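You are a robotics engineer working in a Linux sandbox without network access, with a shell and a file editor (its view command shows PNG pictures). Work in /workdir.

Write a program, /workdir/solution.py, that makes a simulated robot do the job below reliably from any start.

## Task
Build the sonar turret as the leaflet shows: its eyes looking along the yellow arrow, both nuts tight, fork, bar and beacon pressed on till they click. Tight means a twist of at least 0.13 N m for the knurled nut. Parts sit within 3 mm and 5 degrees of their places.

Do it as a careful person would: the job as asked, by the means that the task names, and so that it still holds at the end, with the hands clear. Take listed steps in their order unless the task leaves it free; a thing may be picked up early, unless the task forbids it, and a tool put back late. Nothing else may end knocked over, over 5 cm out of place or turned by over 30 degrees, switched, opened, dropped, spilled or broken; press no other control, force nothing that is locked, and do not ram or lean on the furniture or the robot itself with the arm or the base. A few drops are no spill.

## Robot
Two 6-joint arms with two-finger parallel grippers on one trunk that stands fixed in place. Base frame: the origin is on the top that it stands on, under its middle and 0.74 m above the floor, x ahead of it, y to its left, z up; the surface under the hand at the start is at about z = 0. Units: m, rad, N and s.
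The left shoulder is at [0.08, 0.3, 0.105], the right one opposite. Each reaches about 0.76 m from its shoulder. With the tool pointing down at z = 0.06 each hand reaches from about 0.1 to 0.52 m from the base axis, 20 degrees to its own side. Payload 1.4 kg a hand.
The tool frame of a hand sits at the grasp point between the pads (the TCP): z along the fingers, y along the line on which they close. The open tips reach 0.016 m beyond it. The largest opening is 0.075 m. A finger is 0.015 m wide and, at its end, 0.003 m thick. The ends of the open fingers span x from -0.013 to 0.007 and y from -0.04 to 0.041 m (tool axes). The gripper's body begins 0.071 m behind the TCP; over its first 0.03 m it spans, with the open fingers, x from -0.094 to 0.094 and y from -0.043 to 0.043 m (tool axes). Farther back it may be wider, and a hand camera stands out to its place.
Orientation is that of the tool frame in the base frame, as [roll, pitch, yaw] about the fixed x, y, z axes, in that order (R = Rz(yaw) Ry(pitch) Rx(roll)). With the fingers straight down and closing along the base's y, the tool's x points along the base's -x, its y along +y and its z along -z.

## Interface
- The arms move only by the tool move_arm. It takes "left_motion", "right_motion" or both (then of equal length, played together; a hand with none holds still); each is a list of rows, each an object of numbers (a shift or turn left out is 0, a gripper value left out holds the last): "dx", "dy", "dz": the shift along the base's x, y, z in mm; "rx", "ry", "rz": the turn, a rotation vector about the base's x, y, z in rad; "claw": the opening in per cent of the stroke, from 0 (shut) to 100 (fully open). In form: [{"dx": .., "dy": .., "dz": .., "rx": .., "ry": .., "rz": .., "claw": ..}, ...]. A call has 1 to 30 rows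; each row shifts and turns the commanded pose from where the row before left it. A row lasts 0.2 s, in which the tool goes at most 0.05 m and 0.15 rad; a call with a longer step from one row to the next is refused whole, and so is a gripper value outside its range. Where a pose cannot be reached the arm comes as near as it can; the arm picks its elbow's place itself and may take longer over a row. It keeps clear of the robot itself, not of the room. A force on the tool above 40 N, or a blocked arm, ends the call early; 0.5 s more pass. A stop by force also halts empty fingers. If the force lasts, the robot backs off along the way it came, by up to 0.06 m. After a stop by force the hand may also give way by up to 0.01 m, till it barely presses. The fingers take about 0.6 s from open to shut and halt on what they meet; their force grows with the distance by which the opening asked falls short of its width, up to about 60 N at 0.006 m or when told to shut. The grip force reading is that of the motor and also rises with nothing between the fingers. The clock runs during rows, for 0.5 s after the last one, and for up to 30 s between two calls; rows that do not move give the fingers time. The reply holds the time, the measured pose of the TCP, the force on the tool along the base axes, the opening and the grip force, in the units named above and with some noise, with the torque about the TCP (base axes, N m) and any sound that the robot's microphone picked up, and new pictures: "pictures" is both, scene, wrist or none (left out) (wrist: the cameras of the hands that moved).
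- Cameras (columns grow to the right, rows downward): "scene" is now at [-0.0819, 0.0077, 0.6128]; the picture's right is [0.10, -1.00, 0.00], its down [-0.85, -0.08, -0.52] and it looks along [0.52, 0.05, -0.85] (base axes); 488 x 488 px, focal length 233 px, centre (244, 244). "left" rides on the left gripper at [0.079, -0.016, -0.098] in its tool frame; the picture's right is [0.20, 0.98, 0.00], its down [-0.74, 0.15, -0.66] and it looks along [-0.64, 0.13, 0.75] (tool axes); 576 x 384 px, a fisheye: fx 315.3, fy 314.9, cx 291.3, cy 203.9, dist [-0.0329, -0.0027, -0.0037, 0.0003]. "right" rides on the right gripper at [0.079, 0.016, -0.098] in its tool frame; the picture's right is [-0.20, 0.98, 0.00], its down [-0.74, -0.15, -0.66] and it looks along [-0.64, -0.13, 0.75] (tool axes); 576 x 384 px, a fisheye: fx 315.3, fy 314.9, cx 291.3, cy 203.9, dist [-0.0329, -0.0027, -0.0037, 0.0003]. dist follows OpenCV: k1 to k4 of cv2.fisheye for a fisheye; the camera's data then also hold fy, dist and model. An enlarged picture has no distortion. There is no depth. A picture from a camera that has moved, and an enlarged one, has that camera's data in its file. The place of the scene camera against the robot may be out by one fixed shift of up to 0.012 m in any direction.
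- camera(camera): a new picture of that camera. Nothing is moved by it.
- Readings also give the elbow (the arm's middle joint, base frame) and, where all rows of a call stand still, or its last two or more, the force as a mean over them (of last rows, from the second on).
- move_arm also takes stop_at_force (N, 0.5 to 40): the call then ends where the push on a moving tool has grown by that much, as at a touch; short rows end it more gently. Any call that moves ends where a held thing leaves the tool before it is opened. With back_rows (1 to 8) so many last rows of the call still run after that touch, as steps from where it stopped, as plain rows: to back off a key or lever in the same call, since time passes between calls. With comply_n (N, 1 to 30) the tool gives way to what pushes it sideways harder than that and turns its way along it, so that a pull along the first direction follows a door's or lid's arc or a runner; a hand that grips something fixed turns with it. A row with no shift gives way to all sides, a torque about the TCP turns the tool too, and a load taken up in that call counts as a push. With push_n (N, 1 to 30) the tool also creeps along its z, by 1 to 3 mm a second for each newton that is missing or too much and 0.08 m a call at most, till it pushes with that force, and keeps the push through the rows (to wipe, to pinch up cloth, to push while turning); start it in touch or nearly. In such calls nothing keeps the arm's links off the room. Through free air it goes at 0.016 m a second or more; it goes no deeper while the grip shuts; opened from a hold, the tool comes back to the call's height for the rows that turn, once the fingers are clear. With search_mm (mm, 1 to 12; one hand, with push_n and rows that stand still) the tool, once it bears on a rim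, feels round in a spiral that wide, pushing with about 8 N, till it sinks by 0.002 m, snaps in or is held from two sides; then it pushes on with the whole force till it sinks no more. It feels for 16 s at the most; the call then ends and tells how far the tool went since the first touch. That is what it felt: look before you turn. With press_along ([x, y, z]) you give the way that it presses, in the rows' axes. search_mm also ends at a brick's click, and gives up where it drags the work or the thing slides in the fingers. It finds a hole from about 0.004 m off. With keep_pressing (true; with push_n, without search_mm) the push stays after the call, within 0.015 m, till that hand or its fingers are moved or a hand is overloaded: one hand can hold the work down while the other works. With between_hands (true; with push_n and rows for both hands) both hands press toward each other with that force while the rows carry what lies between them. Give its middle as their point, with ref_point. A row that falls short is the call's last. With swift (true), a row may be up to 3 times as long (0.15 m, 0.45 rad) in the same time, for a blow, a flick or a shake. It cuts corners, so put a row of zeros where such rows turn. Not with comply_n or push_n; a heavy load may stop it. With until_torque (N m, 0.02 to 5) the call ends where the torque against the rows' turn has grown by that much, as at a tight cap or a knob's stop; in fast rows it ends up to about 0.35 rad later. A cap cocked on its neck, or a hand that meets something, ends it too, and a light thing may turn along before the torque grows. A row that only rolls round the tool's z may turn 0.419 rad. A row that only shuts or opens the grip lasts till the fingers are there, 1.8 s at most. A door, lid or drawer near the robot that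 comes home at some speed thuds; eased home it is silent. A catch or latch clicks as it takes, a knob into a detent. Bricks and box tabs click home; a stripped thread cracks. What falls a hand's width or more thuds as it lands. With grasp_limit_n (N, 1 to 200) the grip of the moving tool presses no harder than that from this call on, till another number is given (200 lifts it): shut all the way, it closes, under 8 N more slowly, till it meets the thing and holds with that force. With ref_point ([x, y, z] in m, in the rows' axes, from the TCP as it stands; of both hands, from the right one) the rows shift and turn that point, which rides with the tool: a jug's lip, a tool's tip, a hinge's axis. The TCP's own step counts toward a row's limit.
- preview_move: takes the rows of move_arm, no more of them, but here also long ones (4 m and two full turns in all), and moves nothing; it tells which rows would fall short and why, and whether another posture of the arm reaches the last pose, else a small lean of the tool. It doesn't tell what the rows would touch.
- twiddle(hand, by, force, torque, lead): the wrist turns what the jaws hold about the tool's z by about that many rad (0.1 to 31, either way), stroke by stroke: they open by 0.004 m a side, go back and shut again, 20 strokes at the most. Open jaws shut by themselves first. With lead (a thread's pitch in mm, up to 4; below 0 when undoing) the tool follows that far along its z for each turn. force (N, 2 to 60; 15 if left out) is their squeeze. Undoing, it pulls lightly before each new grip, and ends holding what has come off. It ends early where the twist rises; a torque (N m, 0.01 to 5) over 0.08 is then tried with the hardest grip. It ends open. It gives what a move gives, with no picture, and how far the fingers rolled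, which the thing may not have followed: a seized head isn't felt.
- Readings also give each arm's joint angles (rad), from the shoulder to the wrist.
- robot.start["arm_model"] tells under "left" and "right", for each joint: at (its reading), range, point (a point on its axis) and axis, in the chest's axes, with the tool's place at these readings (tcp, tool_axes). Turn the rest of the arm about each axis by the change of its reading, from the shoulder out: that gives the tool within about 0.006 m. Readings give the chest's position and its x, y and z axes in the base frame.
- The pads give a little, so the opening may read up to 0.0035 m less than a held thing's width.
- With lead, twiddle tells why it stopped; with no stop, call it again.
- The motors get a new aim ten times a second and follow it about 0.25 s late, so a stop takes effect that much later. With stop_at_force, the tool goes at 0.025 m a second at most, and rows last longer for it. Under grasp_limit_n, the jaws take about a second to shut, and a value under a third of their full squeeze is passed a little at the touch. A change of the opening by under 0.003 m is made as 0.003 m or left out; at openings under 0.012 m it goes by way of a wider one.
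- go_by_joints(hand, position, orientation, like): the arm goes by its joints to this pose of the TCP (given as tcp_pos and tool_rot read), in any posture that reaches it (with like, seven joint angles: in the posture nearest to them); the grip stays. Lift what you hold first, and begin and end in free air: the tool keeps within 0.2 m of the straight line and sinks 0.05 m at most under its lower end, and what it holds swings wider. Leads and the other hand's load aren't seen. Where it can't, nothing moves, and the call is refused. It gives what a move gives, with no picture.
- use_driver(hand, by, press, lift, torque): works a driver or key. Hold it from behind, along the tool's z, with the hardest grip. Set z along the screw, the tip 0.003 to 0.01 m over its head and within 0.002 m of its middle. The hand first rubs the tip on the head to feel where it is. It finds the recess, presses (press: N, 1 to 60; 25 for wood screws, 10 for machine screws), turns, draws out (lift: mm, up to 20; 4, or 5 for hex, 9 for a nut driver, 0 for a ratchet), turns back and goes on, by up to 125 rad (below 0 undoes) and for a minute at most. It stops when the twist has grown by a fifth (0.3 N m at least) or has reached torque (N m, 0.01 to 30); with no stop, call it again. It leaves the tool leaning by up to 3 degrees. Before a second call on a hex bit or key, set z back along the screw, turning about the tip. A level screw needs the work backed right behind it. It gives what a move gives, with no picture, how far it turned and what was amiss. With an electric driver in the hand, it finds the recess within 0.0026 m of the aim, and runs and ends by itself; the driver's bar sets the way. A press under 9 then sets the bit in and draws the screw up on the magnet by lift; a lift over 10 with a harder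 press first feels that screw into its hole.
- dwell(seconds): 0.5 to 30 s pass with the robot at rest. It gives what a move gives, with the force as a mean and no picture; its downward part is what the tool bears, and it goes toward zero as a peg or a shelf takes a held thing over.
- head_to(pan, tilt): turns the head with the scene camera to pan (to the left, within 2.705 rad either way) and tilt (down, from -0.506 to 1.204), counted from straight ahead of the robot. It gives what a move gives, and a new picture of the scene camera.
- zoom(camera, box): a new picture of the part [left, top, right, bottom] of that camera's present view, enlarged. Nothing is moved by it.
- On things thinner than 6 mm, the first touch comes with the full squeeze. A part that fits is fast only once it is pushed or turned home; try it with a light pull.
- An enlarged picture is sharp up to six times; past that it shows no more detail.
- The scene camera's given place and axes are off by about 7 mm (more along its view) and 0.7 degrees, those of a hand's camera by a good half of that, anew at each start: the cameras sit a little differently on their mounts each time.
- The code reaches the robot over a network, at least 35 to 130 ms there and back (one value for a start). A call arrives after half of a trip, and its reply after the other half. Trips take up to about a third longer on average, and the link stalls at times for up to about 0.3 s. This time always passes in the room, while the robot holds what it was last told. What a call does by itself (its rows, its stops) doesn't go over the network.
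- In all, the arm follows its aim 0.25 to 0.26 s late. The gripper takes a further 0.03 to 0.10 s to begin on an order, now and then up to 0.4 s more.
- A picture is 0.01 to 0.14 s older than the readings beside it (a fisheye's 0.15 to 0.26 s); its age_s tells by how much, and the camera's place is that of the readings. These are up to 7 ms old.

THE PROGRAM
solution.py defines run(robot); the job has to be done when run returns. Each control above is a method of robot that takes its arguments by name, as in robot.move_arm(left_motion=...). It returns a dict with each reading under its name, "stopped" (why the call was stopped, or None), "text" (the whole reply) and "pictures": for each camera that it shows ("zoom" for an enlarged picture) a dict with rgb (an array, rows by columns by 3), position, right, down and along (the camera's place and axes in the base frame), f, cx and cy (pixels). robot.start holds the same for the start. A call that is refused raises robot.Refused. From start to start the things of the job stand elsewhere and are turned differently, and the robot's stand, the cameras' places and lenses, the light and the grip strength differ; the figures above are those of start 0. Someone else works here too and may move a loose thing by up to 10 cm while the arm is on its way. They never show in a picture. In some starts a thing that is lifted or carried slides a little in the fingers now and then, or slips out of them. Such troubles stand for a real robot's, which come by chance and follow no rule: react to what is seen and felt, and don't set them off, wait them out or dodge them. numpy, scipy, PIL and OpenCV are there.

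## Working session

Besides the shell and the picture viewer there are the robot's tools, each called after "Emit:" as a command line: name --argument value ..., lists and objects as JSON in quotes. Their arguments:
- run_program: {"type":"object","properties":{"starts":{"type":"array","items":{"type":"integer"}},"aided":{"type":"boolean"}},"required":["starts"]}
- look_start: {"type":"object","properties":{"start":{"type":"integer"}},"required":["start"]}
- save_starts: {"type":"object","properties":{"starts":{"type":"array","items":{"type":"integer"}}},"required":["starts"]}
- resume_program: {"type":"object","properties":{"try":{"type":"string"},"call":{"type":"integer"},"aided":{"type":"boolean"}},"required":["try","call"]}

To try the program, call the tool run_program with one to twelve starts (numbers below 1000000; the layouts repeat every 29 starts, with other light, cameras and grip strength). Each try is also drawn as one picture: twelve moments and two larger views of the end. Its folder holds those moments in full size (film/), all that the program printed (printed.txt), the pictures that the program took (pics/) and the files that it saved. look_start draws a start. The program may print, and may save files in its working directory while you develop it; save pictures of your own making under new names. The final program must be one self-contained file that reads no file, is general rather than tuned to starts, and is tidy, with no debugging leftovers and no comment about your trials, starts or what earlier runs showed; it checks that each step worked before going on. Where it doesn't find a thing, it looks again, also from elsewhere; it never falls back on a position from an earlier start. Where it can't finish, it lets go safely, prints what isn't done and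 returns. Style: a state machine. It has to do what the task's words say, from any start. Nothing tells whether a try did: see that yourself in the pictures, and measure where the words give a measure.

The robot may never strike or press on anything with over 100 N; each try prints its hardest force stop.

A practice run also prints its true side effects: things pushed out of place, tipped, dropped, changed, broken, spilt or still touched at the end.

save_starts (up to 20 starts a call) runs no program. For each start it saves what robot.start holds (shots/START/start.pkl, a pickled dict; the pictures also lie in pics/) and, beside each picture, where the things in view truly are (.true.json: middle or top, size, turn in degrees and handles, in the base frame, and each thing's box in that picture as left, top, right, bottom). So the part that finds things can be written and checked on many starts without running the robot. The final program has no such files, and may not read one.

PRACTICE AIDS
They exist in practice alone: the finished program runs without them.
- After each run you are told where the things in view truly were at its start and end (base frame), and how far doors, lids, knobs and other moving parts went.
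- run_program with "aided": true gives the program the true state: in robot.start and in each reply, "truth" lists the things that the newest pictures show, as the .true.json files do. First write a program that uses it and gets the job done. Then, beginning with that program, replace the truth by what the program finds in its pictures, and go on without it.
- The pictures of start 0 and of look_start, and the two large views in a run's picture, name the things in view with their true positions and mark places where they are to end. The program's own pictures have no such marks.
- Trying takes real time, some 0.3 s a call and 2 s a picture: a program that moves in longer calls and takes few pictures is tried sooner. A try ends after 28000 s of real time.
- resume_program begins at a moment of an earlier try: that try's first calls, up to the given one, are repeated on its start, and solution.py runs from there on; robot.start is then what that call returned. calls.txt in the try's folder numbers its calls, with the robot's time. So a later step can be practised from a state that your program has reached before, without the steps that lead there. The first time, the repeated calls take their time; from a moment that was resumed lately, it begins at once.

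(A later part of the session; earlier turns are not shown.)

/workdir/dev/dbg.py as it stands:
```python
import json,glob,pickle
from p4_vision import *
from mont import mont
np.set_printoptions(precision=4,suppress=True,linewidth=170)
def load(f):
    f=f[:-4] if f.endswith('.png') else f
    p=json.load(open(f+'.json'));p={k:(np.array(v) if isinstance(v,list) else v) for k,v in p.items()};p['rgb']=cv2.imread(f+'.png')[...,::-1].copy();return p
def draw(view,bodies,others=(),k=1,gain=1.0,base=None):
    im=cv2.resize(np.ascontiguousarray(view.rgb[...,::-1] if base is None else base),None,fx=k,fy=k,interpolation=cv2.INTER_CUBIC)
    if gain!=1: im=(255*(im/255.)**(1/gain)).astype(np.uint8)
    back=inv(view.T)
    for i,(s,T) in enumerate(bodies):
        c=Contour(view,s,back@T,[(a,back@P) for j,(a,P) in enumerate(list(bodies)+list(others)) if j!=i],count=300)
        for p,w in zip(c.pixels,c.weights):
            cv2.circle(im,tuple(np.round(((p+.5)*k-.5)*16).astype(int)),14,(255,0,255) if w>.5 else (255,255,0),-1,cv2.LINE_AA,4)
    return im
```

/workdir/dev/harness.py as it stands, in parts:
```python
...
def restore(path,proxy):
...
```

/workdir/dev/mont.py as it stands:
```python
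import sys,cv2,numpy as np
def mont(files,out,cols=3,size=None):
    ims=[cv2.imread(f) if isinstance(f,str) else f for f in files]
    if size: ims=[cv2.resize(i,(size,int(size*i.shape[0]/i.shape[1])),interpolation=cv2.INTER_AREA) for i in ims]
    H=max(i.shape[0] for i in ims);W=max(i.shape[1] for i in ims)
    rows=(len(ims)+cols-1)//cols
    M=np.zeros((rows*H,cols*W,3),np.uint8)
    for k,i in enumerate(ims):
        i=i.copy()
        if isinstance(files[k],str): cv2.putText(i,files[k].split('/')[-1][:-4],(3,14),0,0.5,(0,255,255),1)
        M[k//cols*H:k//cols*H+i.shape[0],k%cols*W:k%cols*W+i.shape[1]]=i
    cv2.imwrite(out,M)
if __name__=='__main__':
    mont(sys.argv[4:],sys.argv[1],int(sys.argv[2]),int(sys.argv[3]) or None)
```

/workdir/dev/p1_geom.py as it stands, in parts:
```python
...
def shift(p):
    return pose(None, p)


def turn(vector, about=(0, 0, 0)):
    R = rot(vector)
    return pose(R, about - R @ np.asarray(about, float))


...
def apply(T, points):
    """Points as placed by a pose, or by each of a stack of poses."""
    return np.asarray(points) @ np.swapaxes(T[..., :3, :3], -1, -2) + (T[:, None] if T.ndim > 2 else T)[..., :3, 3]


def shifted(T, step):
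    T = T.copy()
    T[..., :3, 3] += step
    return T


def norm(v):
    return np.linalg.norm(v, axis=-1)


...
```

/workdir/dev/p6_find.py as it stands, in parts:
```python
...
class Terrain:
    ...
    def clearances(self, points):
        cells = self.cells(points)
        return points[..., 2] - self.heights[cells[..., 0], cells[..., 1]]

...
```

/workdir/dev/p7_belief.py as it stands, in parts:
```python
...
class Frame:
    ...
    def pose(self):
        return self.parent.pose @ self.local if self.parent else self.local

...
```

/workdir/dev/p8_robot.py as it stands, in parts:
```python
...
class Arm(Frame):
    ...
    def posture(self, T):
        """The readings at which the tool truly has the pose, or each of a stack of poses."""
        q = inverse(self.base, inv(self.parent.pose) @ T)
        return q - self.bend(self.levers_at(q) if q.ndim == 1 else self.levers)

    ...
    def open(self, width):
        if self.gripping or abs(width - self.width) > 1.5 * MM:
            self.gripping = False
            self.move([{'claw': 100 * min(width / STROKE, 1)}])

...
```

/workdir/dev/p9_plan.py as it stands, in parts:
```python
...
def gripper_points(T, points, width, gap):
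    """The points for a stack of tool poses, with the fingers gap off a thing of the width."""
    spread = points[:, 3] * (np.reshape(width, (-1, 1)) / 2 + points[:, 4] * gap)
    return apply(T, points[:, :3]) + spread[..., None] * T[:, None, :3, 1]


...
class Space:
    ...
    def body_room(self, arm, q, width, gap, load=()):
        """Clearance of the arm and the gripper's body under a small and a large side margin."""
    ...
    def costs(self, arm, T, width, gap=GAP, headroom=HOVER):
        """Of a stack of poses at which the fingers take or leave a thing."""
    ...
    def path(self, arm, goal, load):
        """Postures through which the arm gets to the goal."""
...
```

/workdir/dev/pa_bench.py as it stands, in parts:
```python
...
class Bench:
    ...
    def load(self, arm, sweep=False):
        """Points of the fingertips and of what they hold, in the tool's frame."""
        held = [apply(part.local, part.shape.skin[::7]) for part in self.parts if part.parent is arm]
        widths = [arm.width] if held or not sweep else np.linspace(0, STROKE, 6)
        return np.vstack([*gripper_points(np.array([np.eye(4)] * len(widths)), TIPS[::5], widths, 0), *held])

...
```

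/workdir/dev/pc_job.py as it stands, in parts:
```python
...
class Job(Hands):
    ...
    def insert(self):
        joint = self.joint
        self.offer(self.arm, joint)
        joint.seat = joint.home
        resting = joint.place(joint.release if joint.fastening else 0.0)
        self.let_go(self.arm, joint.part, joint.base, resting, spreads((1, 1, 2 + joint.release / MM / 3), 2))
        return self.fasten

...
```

```bash
cd /workdir; cat dev/harness.py dev/p5_kin.py; sed -n 1,110p dev/p6_find.py
```

```text
"""development wrapper: counts calls, draws fits, checkpoints"""
import sys,os,pickle,time,glob
from pa_bench import *
import pa_bench
from dbg import draw
np.set_printoptions(precision=2,suppress=True,linewidth=170)
U=np.r_[[1000]*3,[180/np.pi]*3]
LOG=open('log.txt','a',buffering=1)
def log(*a): print(f'[{S.n}]',*a,file=LOG)
class S: n=0;k=0;truth={}
class Proxy:
    def __init__(s,robot): s.r=robot;s.start=robot.start;s.Refused=robot.Refused
    def __getattr__(s,name):
        if name.startswith('_'): raise AttributeError
        def f(**kw):
            r=getattr(s.r,name)(**kw);S.n+=1
            if name!='zoom':S.r=r
            o={k:v for k,v in kw.items() if 'motion' not in k and k not in('box','camera','press_along','grasp_limit_n')}
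            extra=[l for l in r['text'].split('\n') if l.split(':')[0] not in s.start and 'mean force' not in l and 'joints allow' not in l and 'stopped in row' not in l and l.strip() and name not in('zoom','head_to')]
            if r['stopped'] or extra or (o and name!='head_to'): log(name,o,r['stopped'],extra)
            return r
        return f
_match=Bench.match
def match(self,arm,view,thing,extra=0.0,starts=None):
    d=np.sqrt(np.diag(self.belief.doubt(arm.camera,thing)))*U
    r=_match(self,arm,view,thing,extra,starts)
    e=difference(r.pose@shift(thing.pivot),thing.pose@shift(thing.pivot))*U
    log(f'  see {thing.name} {r.share:.2f} e',e,'doubt',d)
    im=draw(view,[(thing.shape,r.pose)],self.bodies([thing])+([] if thing is arm.fingers else [(arm.fingers.shape,arm.pose)]),gain=1.3)
    cv2.putText(im,f'{r.share:.2f}',(500,26),0,.9,(0,255,255),2)
    os.makedirs('fits',exist_ok=True);S.k+=1;cv2.imwrite(f'fits/{S.n:03d}_{S.k%10}{thing.name}.jpg',im,[1,85])
    return r
Bench.match=match
class Pk(pickle.Pickler):
    def persistent_id(s,o):
        if isinstance(o,Proxy):return('robot',)
        for nm,D in(('K',KINDS),('S',SHAPES),('G',GRIPS)):
            if isinstance(o,(Kind,Shape,Grips)):
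                for k,v in D.items():
                    if v is o:return(nm,k)
        if isinstance(o,np.ndarray) and o.size>1e6:
            import zlib;return('A',zlib.compress(o.tobytes(),1),o.shape,o.dtype.str)
def save(obj,tag):
    Pk(open(f'ck_{S.n:03d}_{tag}.pkl','wb')).dump((S.n,obj));log('checkpoint',tag)
def restore(path,proxy):
    class Up(pickle.Unpickler):
        def persistent_load(s,p):
            if p[0]=='robot':return proxy
            if p[0]=='A':
                import zlib;return np.frombuffer(zlib.decompress(p[1]),p[3]).reshape(p[2]).copy()
            return{'K':KINDS,'S':SHAPES,'G':GRIPS}[p[0]][p[1]]
    S.n,obj=Up(open(sorted(glob.glob(path))[-1],'rb')).load();return obj
from p1_geom import *


# ---------------------------------------------------------------- the arms' linkage
# Joints: swivel, shoulder, elbow, wrist pitch, wrist yaw, roll; at zero the upper arm
# stands upright and the rest points ahead. Postures and poses may come in stacks.

LINKS = np.array([(0, 0, 0), (0.02, 0, 0), (0, 0, 0.264), (0.245, 0, 0.06), (0.074, 0, 0), (0, 0, 0)])
AXES = np.array([Z, Y, Y, Y, Z, X])
TOOL = pose(np.array([Z, Y, -X]), (0.1664, 0, -0.044))
LOWEST = np.array([-2.58, -1.536, -1.536, -1.536, -1.536, -2.059])
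HIGHEST = np.array([2.58, 2.059, 1.483, 1.536, 1.536, 2.059])
BASES = {'left': np.array([0.06, 0.3, 0.105]), 'right': np.array([0.06, -0.3, 0.105])}


def joint_frames(base, q):
    """The frame after each joint, and last the tool's."""
    frames = [shift(base)]
    for link, axis, angle in zip(LINKS, AXES, np.moveaxis(q, -1, 0)[..., None, None]):
        spin = np.pad(np.cross(np.eye(3), axis), (0, 1))
        frames.append(frames[-1] @ (shift(link) + np.sin(angle) * spin + (1 - np.cos(angle)) * spin @ spin))
    return np.array(frames[1:] + [frames[-1] @ TOOL])


def forward(base, q):
    return joint_frames(base, q)[-1]


def inverse(base, T):
    """Joint angles for a tool pose; not-a-number where it is too far."""
    R = T[..., :3, :3]
    x, y, z = np.moveaxis(T[..., :3, 3] - base - R @ (TOOL[:3, 3] @ TOOL[:3, :3]), -1, 0)
    swivel = np.arctan2(y, x)
    cos, sin = np.cos(swivel)[..., None], np.sin(swivel)[..., None]
    ahead, aside = cos * R[..., 0, :] + sin * R[..., 1, :], cos * R[..., 1, :] - sin * R[..., 0, :]
    pitch, yaw = np.arctan2(-R[..., 2, 2], ahead[..., 2]), np.arcsin(np.clip(aside[..., 2], -1, 1))
    upper, fore, crook = LINKS[2, 2], norm(LINKS[3]), np.arctan2(LINKS[3, 2], LINKS[3, 0])
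    out, up = np.hypot(x, y) - LINKS[1, 0] - LINKS[4, 0] * np.cos(pitch), z + LINKS[4, 0] * np.sin(pitch)
    cosine = (out ** 2 + up ** 2 - upper ** 2 - fore ** 2) / (2 * upper * fore)
    bend = np.arccos(np.where(np.abs(cosine) < 1, cosine, np.nan))
    shoulder = np.arctan2(out, up) - np.arctan2(fore * np.sin(bend), upper + fore * cosine)
    elbow = bend + crook - np.pi / 2
    wrist = (pitch - shoulder - elbow + np.pi) % (2 * np.pi) - np.pi
    return np.stack([swivel, shoulder, elbow, wrist, yaw, np.arctan2(aside[..., 0], aside[..., 1])], -1)


def leeway(q):
    """How far the joints are from their nearest stop; below zero where the pose is out of reach."""
    return np.nan_to_num(np.minimum(q - LOWEST, HIGHEST - q).min(-1), nan=-1.0)


def jacobian(frames, point):
    """Shift of a point of the tool, and its turn, for each joint."""
    axes = np.einsum('nij,nj->ni', frames[:6, :3, :3], AXES)
    return np.c_[np.cross(axes, point - frames[:6, :3, 3]), axes].T
from p3_parts import *
from p4_vision import *


# ---------------------------------------------------------------- the room as a map of heights

class Terrain:
    """The height of whatever stands on each millimetre of the desk, and where things may be set down."""

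    CORNER, CELLS = np.array([-0.4, -0.75]), np.array([1400, 1650])

    def __init__(self, heights=None, usable=None):
        self.heights, self.usable = np.zeros(self.CELLS, np.float32) if heights is None else heights, usable

    def cells(self, points):
        return np.clip((points[..., :2] - self.CORNER) / MM, 0, self.CELLS - 1).astype(int)

    def clearances(self, points):
        cells = self.cells(points)
        return points[..., 2] - self.heights[cells[..., 0], cells[..., 1]]

    def stamp(self, shape, T):
        """Adds a shape, as seen from far above."""
        corners = self.cells(apply(T, shape.vertices))
        (x0, y0), (x1, y1) = corners.min(0), corners.max(0) + 1
        eye = np.array([*T[:2, 3], 100.0])
        rays = unit(np.pad(np.mgrid[x0:x1, y0:y1].reshape(2, -1).T * MM + MM / 2 + self.CORNER,
                           ((0, 0), (0, 1))) - eye)
        tops = eye[2] + rays[:, 2] * cast([(shape, shift(-eye) @ T)], rays)[0]
        np.maximum(self.heights[x0:x1, y0:y1], tops.reshape(x1 - x0, y1 - y0), self.heights[x0:x1, y0:y1],
                   casting='unsafe')

    def block(self, outline, height):
        """Adds an upright prism."""
        cells = self.cells(outline)
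        low, high = cells.min(0), cells.max(0) + 1
        prism = cv2.fillConvexPoly(np.zeros(high - low, np.float32),
                                   cv2.convexHull((cells - low)[:, ::-1].astype(np.int32)), float(height))
        patch = self.heights[low[0]:high[0], low[1]:high[1]]
        np.maximum(patch, prism, patch)

    def copy(self):
        return Terrain(self.heights.copy(), self.usable)

    def widened(self, millimetres):
        disc = cv2.getStructuringElement(cv2.MORPH_ELLIPSE, (2 * millimetres + 1,) * 2)
        return Terrain(cv2.dilate(self.heights, disc), self.usable)

    def rest(self, shape, T, along=Z):
        """The pose, shifted along an upward direction till the shape just touches."""
        for _ in range(1 if along is Z else 3):
            T = shift(-along / along[2] * self.clearances(apply(T, shape.skin)).min()) @ T
        return T


# ---------------------------------------------------------------- finding the board and the parts

def stitch(tiles):
    """One picture from enlarged pictures of the same camera."""
    centres = np.array([(tile['cx'], tile['cy']) for tile in tiles])
    centre = centres.max(0)
    width, height = (centre - centres.min(0) + len(tiles[0]['rgb'])).astype(int)
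    rgb = np.full((height, width, 3), 128, np.uint8)
    for tile, own in zip(tiles, centres):
        scale = tiles[0]['f'] / tile['f']
        warp = np.c_[scale * np.eye(2), centre - scale * own + (scale - 1) / 2]
        cv2.warpAffine(tile['rgb'], warp, (width, height), rgb, cv2.INTER_LINEAR, cv2.BORDER_TRANSPARENT)
    return dict(tiles[0], rgb=rgb, cx=centre[0], cy=centre[1])


def blobs(mask, opening=3):
    """The pixels of each connected patch, largest first."""
    mask = cv2.morphologyEx(mask.astype(np.uint8), cv2.MORPH_OPEN, np.ones((opening, opening)))
    count, labels, stats, _ = cv2.connectedComponentsWithStats(mask)
    patches = [np.argwhere(labels[y:y + h, x:x + w] == k)[:, ::-1] + (x, y)
               for k, (x, y, w, h, area) in enumerate(stats) if k and area > 20]
    return sorted(patches, key=len, reverse=True)


def outline_board(view):
    """The board's rough pose from its green, and how large it appears against its true size."""
    patches = blobs(view.mask('green'), 1 + 2 * int(view.f / 300 + 0.5))
    if not patches:
        return None, 0.0
    pixels = np.vstack([patch for patch in patches if len(patch) > len(patches[0]) / 10])
    middle, sides, degrees = cv2.minAreaRect(view.on_level(pixels, BOARD_TOP)[:, :2].astype(np.float32))
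    yaw = degrees * DEG + (np.pi / 2 if sides[0] < sides[1] else 0)
    yaw += np.pi * (rot(yaw * Z)[:2, 1] @ middle < 0)
    return pose(rot(yaw * Z), (*middle, 0)), sum(sides) / (BOARD.high - BOARD.low)[:2].sum()


def level_on_board(view):
    """Corrects the view's camera pose so that the board lies level on the desk. Gives the
    board's pose and the share of its edges that were found."""
    T, scale = outline_board(view)
    eye = view.T[:3, 3]
    T = shift((T[:3, 3] - eye) * (1 / scale - 1)) @ T
    T, share, *_ = fit(BOARD, T, view, (), (14, 10, 6, 3, 2, 2), spreads(20, 1.2))
    level = pose(rot(swing(T[:3, 2], Z)) @ T[:3, :3], T[:3, 3] * (1, 1, 0))
    view.T = level @ inv(T) @ view.T
    return level, share


SURE, PLAUSIBLE = 0.72, 0.5


class Kind:
    """What a part looks like: its telling colour and how much of it shows (mm²), the ways up on
    which it rests, and the half turns that leave it the same (alike) or nearly so (twins)."""
```

```bash
cd /workdir; cat > dev/t1.py <<'E'
import sys,os;sys.path.insert(0,'/workdir/dev');os.chdir('/tmp')
from watch import *
job=restore('/workdir/runs/045_start0/ck_258*',None)
j=job.joint;arm=job.left
upright = j.base.pose @ shift(j.home[:3, 3] + NUT_HEIGHT * Z) @ pose(DOWN)
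spin, space = -arm.posture(upright)[5], job.space([j.part])
ang=np.arange(-18,19,3)/10
T=np.array([shifted(upright,4*MM*Z)@turn((spin+a)*Z)@shift(-1.1*MM*X) for a in ang])
print(space.costs(arm,T,NUT_WIDTH,4*MM,0.015))
q=arm.posture(T);print(q)
print(space.body_room(arm,q,NUT_WIDTH,4*MM))
tips=gripper_points(T,TIPS,np.full(len(T),NUT_WIDTH),4*MM)
print(space.tight.clearances(tips).min(1)*1e3)
b=gripper_points(T,BODY,np.full(len(T),NUT_WIDTH),4*MM)
c=space.near.clearances(b);print(c.min(1)*1e3);print(BODY[c.argmin(1)]*1e3)
print(apply(inv(job.board),b[np.arange(len(T)),c.argmin(1)])*1e3)
E
OMP_NUM_THREADS=1 python dev/t1.py
```

```text
[0.13 0.08 0.05 0.03 0.71  inf 0.7   inf  inf 0.04 0.07 0.1  0.15]
[[ 0.49  0.13  0.33  1.11  0.01 -1.58]
 [ 0.48  0.18  0.27  1.12  0.01 -1.28]
 [ 0.47  0.23  0.21  1.13  0.01 -1.  ]
 [ 0.45  0.27  0.16  1.14  0.01 -0.72]
 [ 0.42  0.3   0.12  1.15  0.01 -0.45]
 [ 0.38  0.32  0.09  1.15  0.01 -0.19]
 [ 0.34  0.33  0.08  1.16  0.01  0.08]
 [ 0.31  0.32  0.09  1.15  0.01  0.34]
 [ 0.27  0.31  0.11  1.15  0.01  0.6 ]
 [ 0.24  0.28  0.15  1.14  0.01  0.87]
 [ 0.21  0.24  0.2   1.13  0.01  1.14]
 [ 0.2   0.19  0.25  1.12  0.01  1.43]
 [ 0.19  0.14  0.31  1.11  0.01  1.72]]
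[array([ 0.04,  0.04,  0.04,  0.05,  0.05, -0.01,  0.05, -0.01, -0.01,  0.04,  0.04,  0.04,  0.04]), array([ 0.04,  0.04,  0.04,  0.04, -0.01, -0.01, -0.01, -0.01, -0.01,  0.04,  0.04,  0.04,  0.03])]
[9.96 9.96 9.95 9.94 9.94 9.94 9.94 9.94 9.94 9.95 9.95 9.96 9.95]
[ 43.68  43.69  43.68  47.93  47.93 -12.27  47.92  -9.25  -9.3   43.72  43.67  43.67  41.62]
[[   -5.32     1.69   -22.    1000.    1000.  ]
 [    6.28    12.64   -22.    1000.    1000.  ]
 [    6.28     1.69   -22.    1000.    1000.  ]
 [    6.28     2.69   -22.    1000.       0.  ]
 [  -16.92     2.69   -22.    1000.       0.  ]
 [  -97.     -26.     -49.   -1000.    1000.  ]
 [   -5.32     2.69   -22.    1000.       0.  ]
 [  -97.      31.15   -52.       0.       0.  ]
 [  -97.      45.     -52.       0.       0.  ]
 [    6.28    -1.69   -22.   -1000.    1000.  ]
 [    6.28    -1.69   -22.   -1000.    1000.  ]
 [   -5.32   -12.64   -22.   -1000.    1000.  ]
 [  -28.52   -12.64   -22.   -1000.    1000.  ]]
[[-230.93 -234.98   95.98]
 [-219.17 -233.46   95.99]
 [-230.35 -233.08   95.98]
 [-234.54 -234.44   95.98]
 [-260.28 -241.61   95.98]
 [-338.33 -175.9   122.73]
 [-255.81 -234.83   95.96]
 [-339.86 -185.86  125.75]
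 [-335.5  -167.02  125.7 ]
 [-228.74 -226.91   95.96]
 [-229.75 -231.67   95.97]
 [-217.96 -228.58   95.97]
 [-206.17 -217.78   95.95]]
```

```bash
cd /workdir; ls runs/045_start0/film; cat dev/p3_parts.py; sed -n 110,230p dev/p6_find.py
```

```text
00_0s.png
01_25s.png
02_50s.png
03_73s.png
04_100s.png
05_127s.png
06_155s.png
07_193s.png
08_245s.png
09_313s.png
10_391s.png
11_475s.png
from p2_shape import *


# ---------------------------------------------------------------- the parts, in mm, each upright on z = 0

ORIGIN = np.zeros(3)
SIDES = (-1, 1)
POCKET_X, STUD_SPAN, PIN_SPAN = -10, 40.1, 26.2


def at(x=0.0, y=0.0, z=0.0):
    return np.array([x, y, z], float)


def make_foot():
    arrow = outline_mark([(-11.2, -24, 10.15), (11.2, -24, 10.15), (0, -39, 10.15)], Z)
    rim = square_mark((POCKET_X - 21.7, POCKET_X + 21.7), (-11.7, 11.7), 32)
    solids = [box((-70, 70), (-42, 42), (0, 10.1), 'grey', 1.6, arrow),
              box((-60, 60), (-42.2, -41), (1.3, 8.8), 'yellow')]
    solids += [lathe(at(x, y), [(4, -3), (4, 0)], 'black', sides=8) for x, y in grid((-58, 58), (-30, 30))]
    solids += frame((23.6, 13.6), (20.7, 10.7), (10.1, 32), 'black', POCKET_X, rim)
    for s in SIDES:
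        base = at(POCKET_X + s * STUD_SPAN)
        solids += [lathe(base, [(6, 10.1), (6, 41)], 'steel'),
                   lathe(base, [(2.5, 41), (2.5, 55.2), (1.5, 56.2)], 'steel', sides=12)]
    return Shape(solids)


def make_servo():
    label = outline_mark([(-15, -10.05, 6.7), (15, -10.05, 6.7), (15, -10.05, 18.7), (-15, -10.05, 18.7)], -Y)
    holes = [m for x, y in grid((-24, 24), (-5, 5)) for m in round_mark(at(x, y, 28.75), 2, Z)]
    return Shape([box((-20, 20), (-10, 10), (0, 36.6), 'blue', 1.3, label),
                  box((-27, 27), (-9.5, 9.5), (26.3, 28.7), 'blue', 0.4, holes),
                  lathe(at(10), [(6.9, 36.6), (6.9, 38.9)], 'blue'),
                  lathe(at(10), [(3, 38.9), (3, 45.2), (2.1, 46.1)], 'brass', sides=16)])


def make_plate():
    holes = [m for s in SIDES for z, normal in ((4, Z), (0, -Z))
             for m in round_mark(at(s * STUD_SPAN, 0, z), 3.15, normal)]
    return Shape(frame((51, 17.8), (20.85, 10.75), (0, 4), 'steel', marks=holes))


def make_nut():
    return Shape([lathe(ORIGIN, [(9.65, 4), (9.95, 4.7), (9.95, 11.1), (9.4, 12)], 'brass',
                        marks=round_mark(at(z=12), 2.85, Z)),
                  lathe(ORIGIN, [(4.7, 0), (5, 0.3), (5, 4)], 'brass', sides=16,
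                        marks=round_mark(ORIGIN, 2.8, -Z))])


def make_fork():
    solids = [lathe(ORIGIN, [(6.6, 0), (7, 0.4), (7, 9.8)], 'orange', marks=round_mark(ORIGIN, 3.2, -Z)),
              box((-29, 29), (-7.9, 7.9), (9.8, 13.8), 'orange', 0.9)]
    for s in SIDES:
        solids += [box((s * 23.6, s * 28.9), (-5.9, 5.9), (13.8, 41.8), 'orange', 0.4),
                   lathe(at(s * PIN_SPAN), [(2, 41.8), (2, 46.5), (1.1, 47.4)], 'orange', sides=12)]
        solids += [box((s * 20.5, s * 23.6), (t * 1.2, t * 5.9), (13.8, 41.8), 'orange') for t in SIDES]
    return Shape(solids)


def make_sensor():
    eyes = [lathe(at(s * 11.45, 0, 13), [(8, 0.8), (8, 12.7)], 'steel', -Y,
                  marks=round_mark(at(s * 11.45, -12.7, 13), 6.6, -Y)) for s in SIDES]
    return Shape([box((-23, 23), (-0.8, 0.8), (0, 27), 'blue'),
                  box((-11, 11), (0.8, 3.3), (8.4, 17.2), 'black'),
                  box((-5, 5), (-3.5, -0.8), (21.3, 24.3), 'steel', 1.0)] + eyes)


def make_bar():
    holes = [m for s in SIDES for z, normal in ((8, Z), (0, -Z))
             for m in round_mark(at(s * PIN_SPAN, 0, z), 2.3, normal)]
    socket = square_mark((-4.25, 4.25), (-4.25, 4.25), 16) + square_mark((-3.25, 3.25), (-3.25, 3.25), 15.2)
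    return Shape([box((-31, 31), (-8, 8), (0, 8), 'orange', 0.6, holes),
                  box((-7.5, 7.5), (-7.5, 7.5), (8, 16), 'orange', marks=socket)])


def make_beacon():
    return Shape([lathe(ORIGIN, [(2.3, 0), (3, 0.7), (3, 5.6)], 'steel', sides=16),
                  lathe(ORIGIN, [(9, 5.6), (9, 11.6)], 'black'),
                  lathe(ORIGIN, [(8.5, 11.6), (8.25, 23.85), (6.5, 28.3), (2.85, 30.4), (0.1, 30.85)], 'red')])


SHAPES = {'foot': make_foot(), 'servo': make_servo(), 'plate': make_plate(), 'nut': make_nut(),
          'fork': make_fork(), 'sensor': make_sensor(), 'bar': make_bar(), 'beacon': make_beacon()}


# The parts board, with the leaflet toward its +y, and what is fixed on it.
BOARD_TOP = 11 * MM
BOARD = Shape([box((-250, 250), (-135, 135), (10, 11), 'green'), box((-250, 250), (-135, 135), (0, 10), 'wood')])
HOLDERS = Shape([box((107, 163), (-24, 4), (11, 21), 'black'), box((198, 222), (-22, 2), (11, 21), 'black'),
                 lathe(at(135, -80), [(14, 11), (14, 17)], 'wood'), lathe(at(135, -80), [(3, 17), (3, 25)], 'steel')])
RISERS = Shape([box((x - 5, x + 5), (-10, 20), (11, 23), 'wood') for x in (-188, -132)])

    def __init__(self, name, colour, area, ups, alike=(), twins=(), is_round=False):
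        self.name, self.shape, self.colour, self.is_round = name, SHAPES[name], colour, is_round
        self.area, self.ups = area * MM ** 2, unit(ups)
        self.alike, self.twins = ([np.eye(4)] + [turn(np.pi * axis, self.shape.centre * where) for axis in axes]
                                  for axes, where in ((alike, Z), (twins, 1)))
        self.coloured = np.array([solid.colour == colour for solid in self.shape.solids] + [False])

    @functools.cache
    def attitudes(self, leaning):
        """Turns in which it may lie: flat, or else leaning on something."""
        leans = [lean * d for lean in (0.4, 0.8) for d in circle(Z, 4)] if leaning else [ORIGIN]
        found = []
        for up, lean, yaw in itertools.product(self.ups, leans, np.arange(0, 360, 15) * DEG):
            R = rot(yaw * Z) @ rot(lean) @ rot(swing(up, Z))
            if not found or self.turn_from(np.array(found), R).min() > 10 * DEG:
                found.append(R)
        return found

    def turn_from(self, A, B):
        """The angle between attitudes, leaving aside turns that make no difference."""
        if self.is_round:
            return np.arccos(np.clip(A[..., :3, 2] @ B[:3, 2], -1, 1))
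        traces = [(A[..., :3, :3] * (B[:3, :3] @ S[:3, :3])).sum((-1, -2)) for S in self.alike]
        return np.arccos(np.clip((np.max(traces, 0) - 1) / 2, -1, 1))


KINDS = {kind.name: kind for kind in (
    Kind('foot', 'grey', 12000, [Z], twins=[Z]),
    Kind('servo', 'blue', 1700, [Z, Y, -Y, (0.96, 0, 0.27), (-0.96, 0, 0.27)], twins=[Z]),
    Kind('plate', 'steel', 2700, [Z], alike=[Z]),
    Kind('nut', 'brass', 350, [Z, -Z, Y], twins=[X], is_round=True),
    Kind('fork', 'orange', 1200, [(0, 1, -0.07), Z], alike=[Z]),
    Kind('sensor', 'blue', 800, [Y, -Y, (0, 0.39, 0.92), (0, 0.45, -0.89)], twins=[Y]),
    Kind('bar', 'orange', 1100, [Z, -Z, Y], alike=[Z]),
    Kind('beacon', 'red', 280, [(0, 1, -0.05)], is_round=True))}


def silhouettes(view, bodies, border=2):
    mask = np.zeros(view.size[::-1], np.uint8)
    for shape, T in bodies:
        for solid in shape.solids:
            seen = apply(inv(view.T) @ T, solid.vertices)
            if seen[:, 2].min() > 0.02:
                cv2.fillConvexPoly(mask, cv2.convexHull(view.pixels(seen).astype(np.int32)), 1)
    return cv2.dilate(mask, np.ones((2 * border + 1,) * 2)) > 0


def colour_agreement(kind, view, T, others=()):
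    """How well the places where the part would show its colour match those where the view does."""
    back = inv(view.T)
    corners = view.project(apply(T, kind.shape.vertices))
    low, high = corners.min(0), corners.max(0)
    pixels = grid(*np.linspace(low - (high - low) * 0.1, high + (high - low) * 0.1, 36).T)
    pixels = pixels[view.shows(pixels)]
    which = cast([(kind.shape, back @ T)] + [(s, back @ P) for s, P in others], view.rays(pixels))[1]
    free = which < len(kind.shape.solids)
    expected = kind.coloured[which[free]]
    seen = view.mask(kind.colour)[tuple(np.round(pixels[free]).astype(int).T[::-1])]
    return (expected & seen).sum() / max((expected | seen).sum(), 1)


def best_fit(kind, view, poses, reach, others=(), tries=5):
    """The best of several rough poses, each slid by up to reach (m) and fitted: (merit, pose)."""
    per_mm = view.f * MM / norm(apply(poses[0], kind.shape.centre) - view.T[:3, 3])
    scale = max(1, round(per_mm * 1.2))
    ranked = slide(view, kind.shape, poses, others, reach * per_mm / MM, scale)
    ranked = sorted(ranked[:3 * tries], key=lambda r: -r[0] - 0.3 * colour_agreement(kind, view, r[1], others))
    results = [(0.0, poses[0])]
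    for _, T in ranked[:tries]:
        T, share, *_ = fit(kind.shape, T, view, others, (2 * scale + 1, scale + 2, 3, 2), spreads(10, 17))
        results.append((0.6 * share + 0.4 * colour_agreement(kind, view, T, others), T))
    return max(results, key=lambda result: result[0])


def recognise(kind, view, patch, ground, others=(), leaning=False):
    """The pose that best explains a patch of the part's colour: (merit, pose)."""
    ray = view.T[:3, :3] @ view.rays(patch.mean(0))
    middle = Shape([s for s in kind.shape.solids if s.colour == kind.colour]).centre
    spot = view.on_level(patch.mean(0), 0.02)
    poses = [ground.rest(kind.shape, pose(R, spot - R @ middle), -ray) for R in kind.attitudes(leaning)]
    near = view.around(spot, kind.shape.radius + 0.03)
    merit, T = best_fit(kind, near, poses, 0.25 * kind.shape.radius + 3 * MM, others, 12 if leaning else 5)
    return merit, ground.rest(kind.shape, T, -ray)


def detect(view, names, ground, known, allowed):
    """Finds the named parts among what the known bodies leave unexplained, at places that
    allowed(point) accepts. Gives (name, pose, merit) for those that it finds."""
    names, known, found = list(names), list(known), []
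    for colour in ('grey', 'steel', 'blue', 'orange', 'red', 'brass'):
        tried = {}
        while kinds := {KINDS[name] for name in names if KINDS[name].colour == colour}:
            mask = view.mask(colour) & ~silhouettes(view, known)
            for patch in blobs(mask, int(view.f / 50) if colour == 'grey' else 3):
                spot = view.on_level(patch.mean(0), 0.02)
                area = len(patch) * (apply(inv(view.T), spot)[2] / view.f) ** 2
                near = [(s, P) for s, P in known if norm(apply(P, s.centre) - spot) < s.radius + 0.05]
                for kind in kinds:
                    key = kind.name, len(patch), *patch[0]
                    if key not in tried and allowed(spot) and 0.15 < area / kind.area < 2.4:
                        tried[key] = recognise(kind, view, patch, ground, near), (kind, view, patch, ground, near)
            if max((merit for (merit, _), _ in tried.values()), default=1) < SURE:
                for key, (flat, case) in tried.items():
                    if case:
                        tried[key] = max(flat, recognise(*case, leaning=True), key=lambda r: r[0]), None
            best = max(tried, key=lambda key: tried[key][0][0], default=None)
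            if best is None or tried[best][0][0] < PLAUSIBLE:
                break
            merit, T = tried[best][0]
            names.remove(best[0])
            found.append((best[0], T, merit))
            known.append((SHAPES[best[0]], T))
            tried = {key: tried[key] for key in tried if key[1:] != best[1:] and key[0] in names}
    return found
```

```bash
cd /workdir; python dev/mont.py pics/m.png 2 700 runs/045_start0/film/11_475s.png runs/045_start4/film/11*.png runs/045_start0/survey010.jpg start0/pics/000_scene.png
```

```text
(no output)
```

View /workdir/pics/m.png

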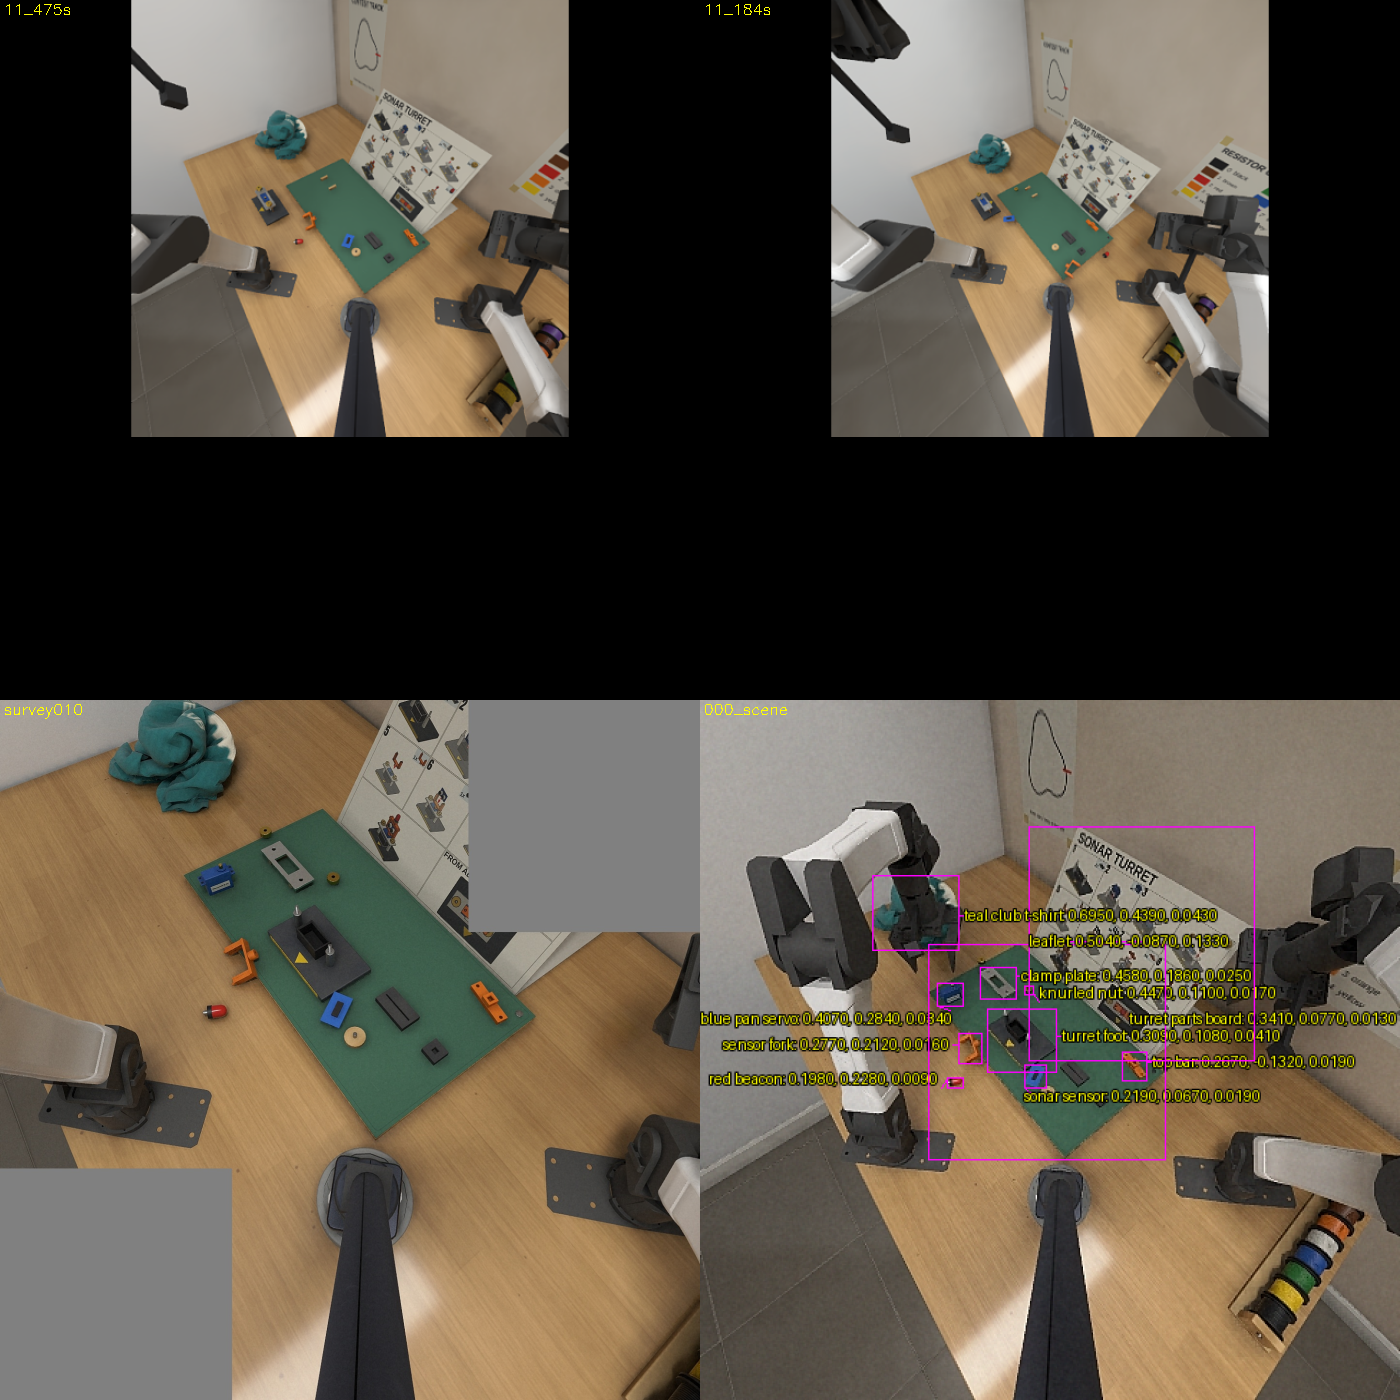

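```bash
cd /workdir; python - <<'E'
import json,glob,numpy as np
for s in range(29):
    f=glob.glob(f'shots/{s}/pics/*scene.true.json')[0]
    d=json.load(open(f))
    if s==0:print(json.dumps(d)[:900])
    L=d if isinstance(d,list) else d.get('things',d)
    g=lambda n:[t for t in L if n in t['name']]
    b=g('board')[0];sh=g('shirt')
    if not sh: print(s,'no shirt');continue
    sh=sh[0]
    def pos(t):return np.array(t.get('middle') or t.get('top') or t.get('at'))
    lf=g('leaflet')[0]
    y=pos(lf)[:2]-pos(b)[:2];y/=np.linalg.norm(y);x=np.array([y[1],-y[0]])
    e=pos(sh)[:2]-pos(b)[:2]
    print(s,np.round([e@x,e@y],3),pos(sh)[2],sh['size'],sh.get('turn'),sh.get('turn_deg'),b.get('turn_deg'))
E
```

```text
{"time_s": 0.0, "things": [{"name": "turret foot", "centre": [0.309, 0.108, 0.041], "size": [0.14, 0.084, 0.059], "yaw": -135.0, "tilt": 0, "foot_top_z": [0.011, 0.07], "box": [200, 215, 248, 259]}, {"name": "blue pan servo", "centre": [0.407, 0.284, 0.034], "size": [0.054, 0.02, 0.046], "yaw": -52.0, "tilt": 0, "foot_top_z": [0.011, 0.057], "box": [165, 197, 183, 213]}, {"name": "clamp plate", "centre": [0.458, 0.186, 0.025], "size": [0.102, 0.036, 0.004], "yaw": -135.0, "tilt": 0, "foot_top_z": [0.023, 0.027], "box": [195, 186, 220, 208]}, {"name": "sonar sensor", "centre": [0.219, 0.067, 0.019], "size": [0.046, 0.016, 0.027], "yaw": 166.0, "tilt": 87, "foot_top_z": [0.011, 0.028], "box": [226, 254, 241, 270]}, {"name": "knurled nut", "centre": [0.53, 0.24, 0.017], "size": [0.02, 0.02, 0.012], "yaw": 31.0, "tilt": 0, "foot_top_z": [0.011, 0.023]}, {"name": "knurled nut", "centre": [0.4Traceback (most recent call last):
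  File "<stdin>", line 13, in <module>
IndexError: too many indices for array: array is 0-dimensional, but 1 were indexed
```

```bash
cd /workdir; python - <<'E'
import json,glob,numpy as np
for s in range(29):
    f=glob.glob(f'shots/{s}/pics/*scene.true.json')[0]
    d=json.load(open(f))
    L=d['things']
    g=lambda n:[t for t in L if n in t['name']]
    b=g('board')[0];sh=g('shirt')
    if not sh: print(s,'no shirt',[t['name'] for t in L][9:]);continue
    sh=sh[0]
    def pos(t):return np.array(t['centre'])
    lf=g('leaflet')[0]
    y=pos(lf)[:2]-pos(b)[:2];y/=np.linalg.norm(y);x=np.array([y[1],-y[0]])
    e=pos(sh)[:2]-pos(b)[:2]
    print(s,np.round([e@x,e@y],3),sh['foot_top_z'],sh['size'],sh['yaw']-b['yaw'],[t['name'] for t in L][12:])
E
```

```text
Traceback (most recent call last):
  File "<stdin>", line 14, in <module>
KeyError: 'foot_top_z'
```

```bash
cd /workdir; python - <<'E'
import json,glob,numpy as np
for s in range(29):
    f=glob.glob(f'shots/{s}/pics/*scene.true.json')[0]
    d=json.load(open(f))
    L=d['things']
    g=lambda n:[t for t in L if n in t['name']]
    b=g('board')[0];sh=g('shirt')
    if not sh: print(s,'no shirt',[t['name'] for t in L][9:]);continue
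    sh=sh[0]
    def pos(t):return np.array(t['centre'])
    lf=g('leaflet')[0]
    y=pos(lf)[:2]-pos(b)[:2];y/=np.linalg.norm(y);x=np.array([y[1],-y[0]])
    e=pos(sh)[:2]-pos(b)[:2]
    print(s,np.round([e@x,e@y],3),sh['centre'][2],sh['size'],sh['yaw']-b['yaw'],[t['name'] for t in L][12:])
E
```

```text
Traceback (most recent call last):
  File "<stdin>", line 14, in <module>
KeyError: 'size'
```

```bash
cd /workdir; python - <<'E'
import json,glob,numpy as np
for s in range(0,29,2):
    f=glob.glob(f'shots/{s}/pics/*scene.true.json')[0]
    d=json.load(open(f))
    L=d['things']
    g=lambda n:[t for t in L if n in t['name']]
    b=g('board')[0];sh=g('shirt')
    if not sh: print(s,'no shirt',[t['name'] for t in L][9:]);continue
    sh=sh[0]
    def pos(t):return np.array(t['centre'])
    lf=g('leaflet')[0]
    y=pos(lf)[:2]-pos(b)[:2];y/=np.linalg.norm(y);x=np.array([y[1],-y[0]])
    e=pos(sh)[:2]-pos(b)[:2]
    print(s,np.round([e@x,e@y],3),{k:v for k,v in sh.items() if k!='name'})
E
```

```text
0 [-0.506 -0.007] {'centre': [0.695, 0.439, 0.043], 'corners': [[0.572, 0.385, 0.005], [0.681, 0.329, 0.054], [0.824, 0.469, 0.004], [0.663, 0.58, 0.002]], 'top_z': 0.129, 'own_corners': [[0.779, 0.532, 0.009], [0.692, 0.413, 0.002], [0.69, 0.582, 0.003], [0.797, 0.453, 0.001]], 'lies_open': 0.13, 'neck': [0.583, 0.367, 0.011], 'box': [120, 122, 180, 174]}
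2 [-0.48  -0.043] {'centre': [0.331, 0.452, 0.043], 'corners': [[0.283, 0.327, 0.005], [0.399, 0.364, 0.054], [0.401, 0.565, 0.004], [0.209, 0.529, 0.002]], 'top_z': 0.129, 'own_corners': [[0.324, 0.577, 0.009], [0.347, 0.432, 0.002], [0.226, 0.549, 0.003], [0.394, 0.534, 0.001]], 'lies_open': 0.13, 'neck': [0.303, 0.322, 0.011], 'box': [81, 179, 155, 245]}
4 [-0.515 -0.011] {'centre': [0.695, 0.439, 0.043], 'corners': [[0.572, 0.385, 0.005], [0.681, 0.329, 0.054], [0.824, 0.469, 0.004], [0.663, 0.58, 0.002]], 'top_z': 0.129, 'own_corners': [[0.779, 0.532, 0.009], [0.692, 0.413, 0.002], [0.69, 0.582, 0.003], [0.797, 0.453, 0.001]], 'lies_open': 0.13, 'neck': [0.583, 0.367, 0.011], 'box': [124, 160, 173, 200]}
6 [-0.506 -0.007] {'centre': [0.695, 0.439, 0.043], 'corners': [[0.572, 0.385, 0.005], [0.681, 0.329, 0.054], [0.824, 0.469, 0.004], [0.663, 0.58, 0.002]], 'top_z': 0.129, 'own_corners': [[0.779, 0.532, 0.009], [0.692, 0.413, 0.002], [0.69, 0.582, 0.003], [0.797, 0.453, 0.001]], 'lies_open': 0.13, 'neck': [0.583, 0.367, 0.011], 'box': [154, 126, 205, 177]}
8 [-0.468 -0.023] {'centre': [0.66, 0.474, 0.043], 'corners': [[0.537, 0.42, 0.005], [0.646, 0.364, 0.054], [0.789, 0.505, 0.004], [0.628, 0.615, 0.002]], 'top_z': 0.129, 'own_corners': [[0.743, 0.567, 0.009], [0.657, 0.449, 0.002], [0.654, 0.618, 0.003], [0.762, 0.488, 0.001]], 'lies_open': 0.13, 'neck': [0.548, 0.403, 0.011], 'box': [172, 87, 210, 148]}
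10 [-0.506 -0.007] {'centre': [0.695, 0.439, 0.043], 'corners': [[0.572, 0.385, 0.005], [0.681, 0.329, 0.054], [0.824, 0.469, 0.004], [0.663, 0.58, 0.002]], 'top_z': 0.129, 'own_corners': [[0.779, 0.532, 0.009], [0.692, 0.413, 0.002], [0.69, 0.582, 0.003], [0.797, 0.453, 0.001]], 'lies_open': 0.13, 'neck': [0.583, 0.367, 0.011], 'box': [187, 152, 232, 192]}
12 [-0.499 -0.041] {'centre': [0.695, 0.439, 0.043], 'corners': [[0.572, 0.385, 0.005], [0.681, 0.329, 0.054], [0.824, 0.469, 0.004], [0.663, 0.58, 0.002]], 'top_z': 0.129, 'own_corners': [[0.779, 0.532, 0.009], [0.692, 0.413, 0.002], [0.69, 0.582, 0.003], [0.797, 0.453, 0.001]], 'lies_open': 0.13, 'neck': [0.583, 0.367, 0.011], 'box': [70, 111, 138, 171]}
14 [-0.508  0.003] {'centre': [0.695, 0.439, 0.043], 'corners': [[0.572, 0.385, 0.005], [0.681, 0.329, 0.054], [0.824, 0.469, 0.004], [0.663, 0.58, 0.002]], 'top_z': 0.129, 'own_corners': [[0.779, 0.532, 0.009], [0.692, 0.413, 0.002], [0.69, 0.582, 0.003], [0.797, 0.453, 0.001]], 'lies_open': 0.13, 'neck': [0.583, 0.367, 0.011], 'box': [188, 114, 248, 166]}
16 [-0.484 -0.017] {'centre': [0.695, 0.439, 0.043], 'corners': [[0.572, 0.385, 0.005], [0.681, 0.329, 0.054], [0.824, 0.469, 0.004], [0.663, 0.58, 0.002]], 'top_z': 0.129, 'own_corners': [[0.779, 0.532, 0.009], [0.692, 0.413, 0.002], [0.69, 0.582, 0.003], [0.797, 0.453, 0.001]], 'lies_open': 0.13, 'neck': [0.583, 0.367, 0.011], 'box': [128, 178, 181, 223]}
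18 no shirt ['turret parts board', 'leaflet']
20 [-0.506 -0.007] {'centre': [0.695, 0.439, 0.043], 'corners': [[0.572, 0.385, 0.005], [0.681, 0.329, 0.054], [0.824, 0.469, 0.004], [0.663, 0.58, 0.002]], 'top_z': 0.129, 'own_corners': [[0.779, 0.532, 0.009], [0.692, 0.413, 0.002], [0.69, 0.582, 0.003], [0.797, 0.453, 0.001]], 'lies_open': 0.13, 'neck': [0.583, 0.367, 0.011], 'box': [154, 117, 208, 164]}
22 [-0.506 -0.007] {'centre': [0.695, 0.439, 0.043], 'corners': [[0.572, 0.385, 0.005], [0.681, 0.329, 0.054], [0.824, 0.469, 0.004], [0.663, 0.58, 0.002]], 'top_z': 0.129, 'own_corners': [[0.779, 0.532, 0.009], [0.692, 0.413, 0.002], [0.69, 0.582, 0.003], [0.797, 0.453, 0.001]], 'lies_open': 0.13, 'neck': [0.583, 0.367, 0.011], 'box': [191, 115, 239, 160]}
24 [-0.506 -0.007] {'centre': [0.695, 0.439, 0.043], 'corners': [[0.572, 0.385, 0.005], [0.681, 0.329, 0.054], [0.824, 0.469, 0.004], [0.663, 0.58, 0.002]], 'top_z': 0.129, 'own_corners': [[0.779, 0.532, 0.009], [0.692, 0.413, 0.002], [0.69, 0.582, 0.003], [0.797, 0.453, 0.001]], 'lies_open': 0.13, 'neck': [0.583, 0.367, 0.011], 'box': [217, 102, 264, 152]}
26 [-0.5    0.012] {'centre': [0.695, 0.439, 0.043], 'corners': [[0.572, 0.385, 0.005], [0.681, 0.329, 0.054], [0.824, 0.469, 0.004], [0.663, 0.58, 0.002]], 'top_z': 0.129, 'own_corners': [[0.779, 0.532, 0.009], [0.692, 0.413, 0.002], [0.69, 0.582, 0.003], [0.797, 0.453, 0.001]], 'lies_open': 0.13, 'neck': [0.583, 0.367, 0.011], 'box': [171, 149, 222, 193]}
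28 [-0.523 -0.021] {'centre': [0.695, 0.439, 0.043], 'corners': [[0.572, 0.385, 0.005], [0.681, 0.329, 0.054], [0.824, 0.469, 0.004], [0.663, 0.58, 0.002]], 'top_z': 0.129, 'own_corners': [[0.779, 0.532, 0.009], [0.692, 0.413, 0.002], [0.69, 0.582, 0.003], [0.797, 0.453, 0.001]], 'lies_open': 0.13, 'neck': [0.583, 0.367, 0.011], 'box': [174, 188, 218, 223]}
```

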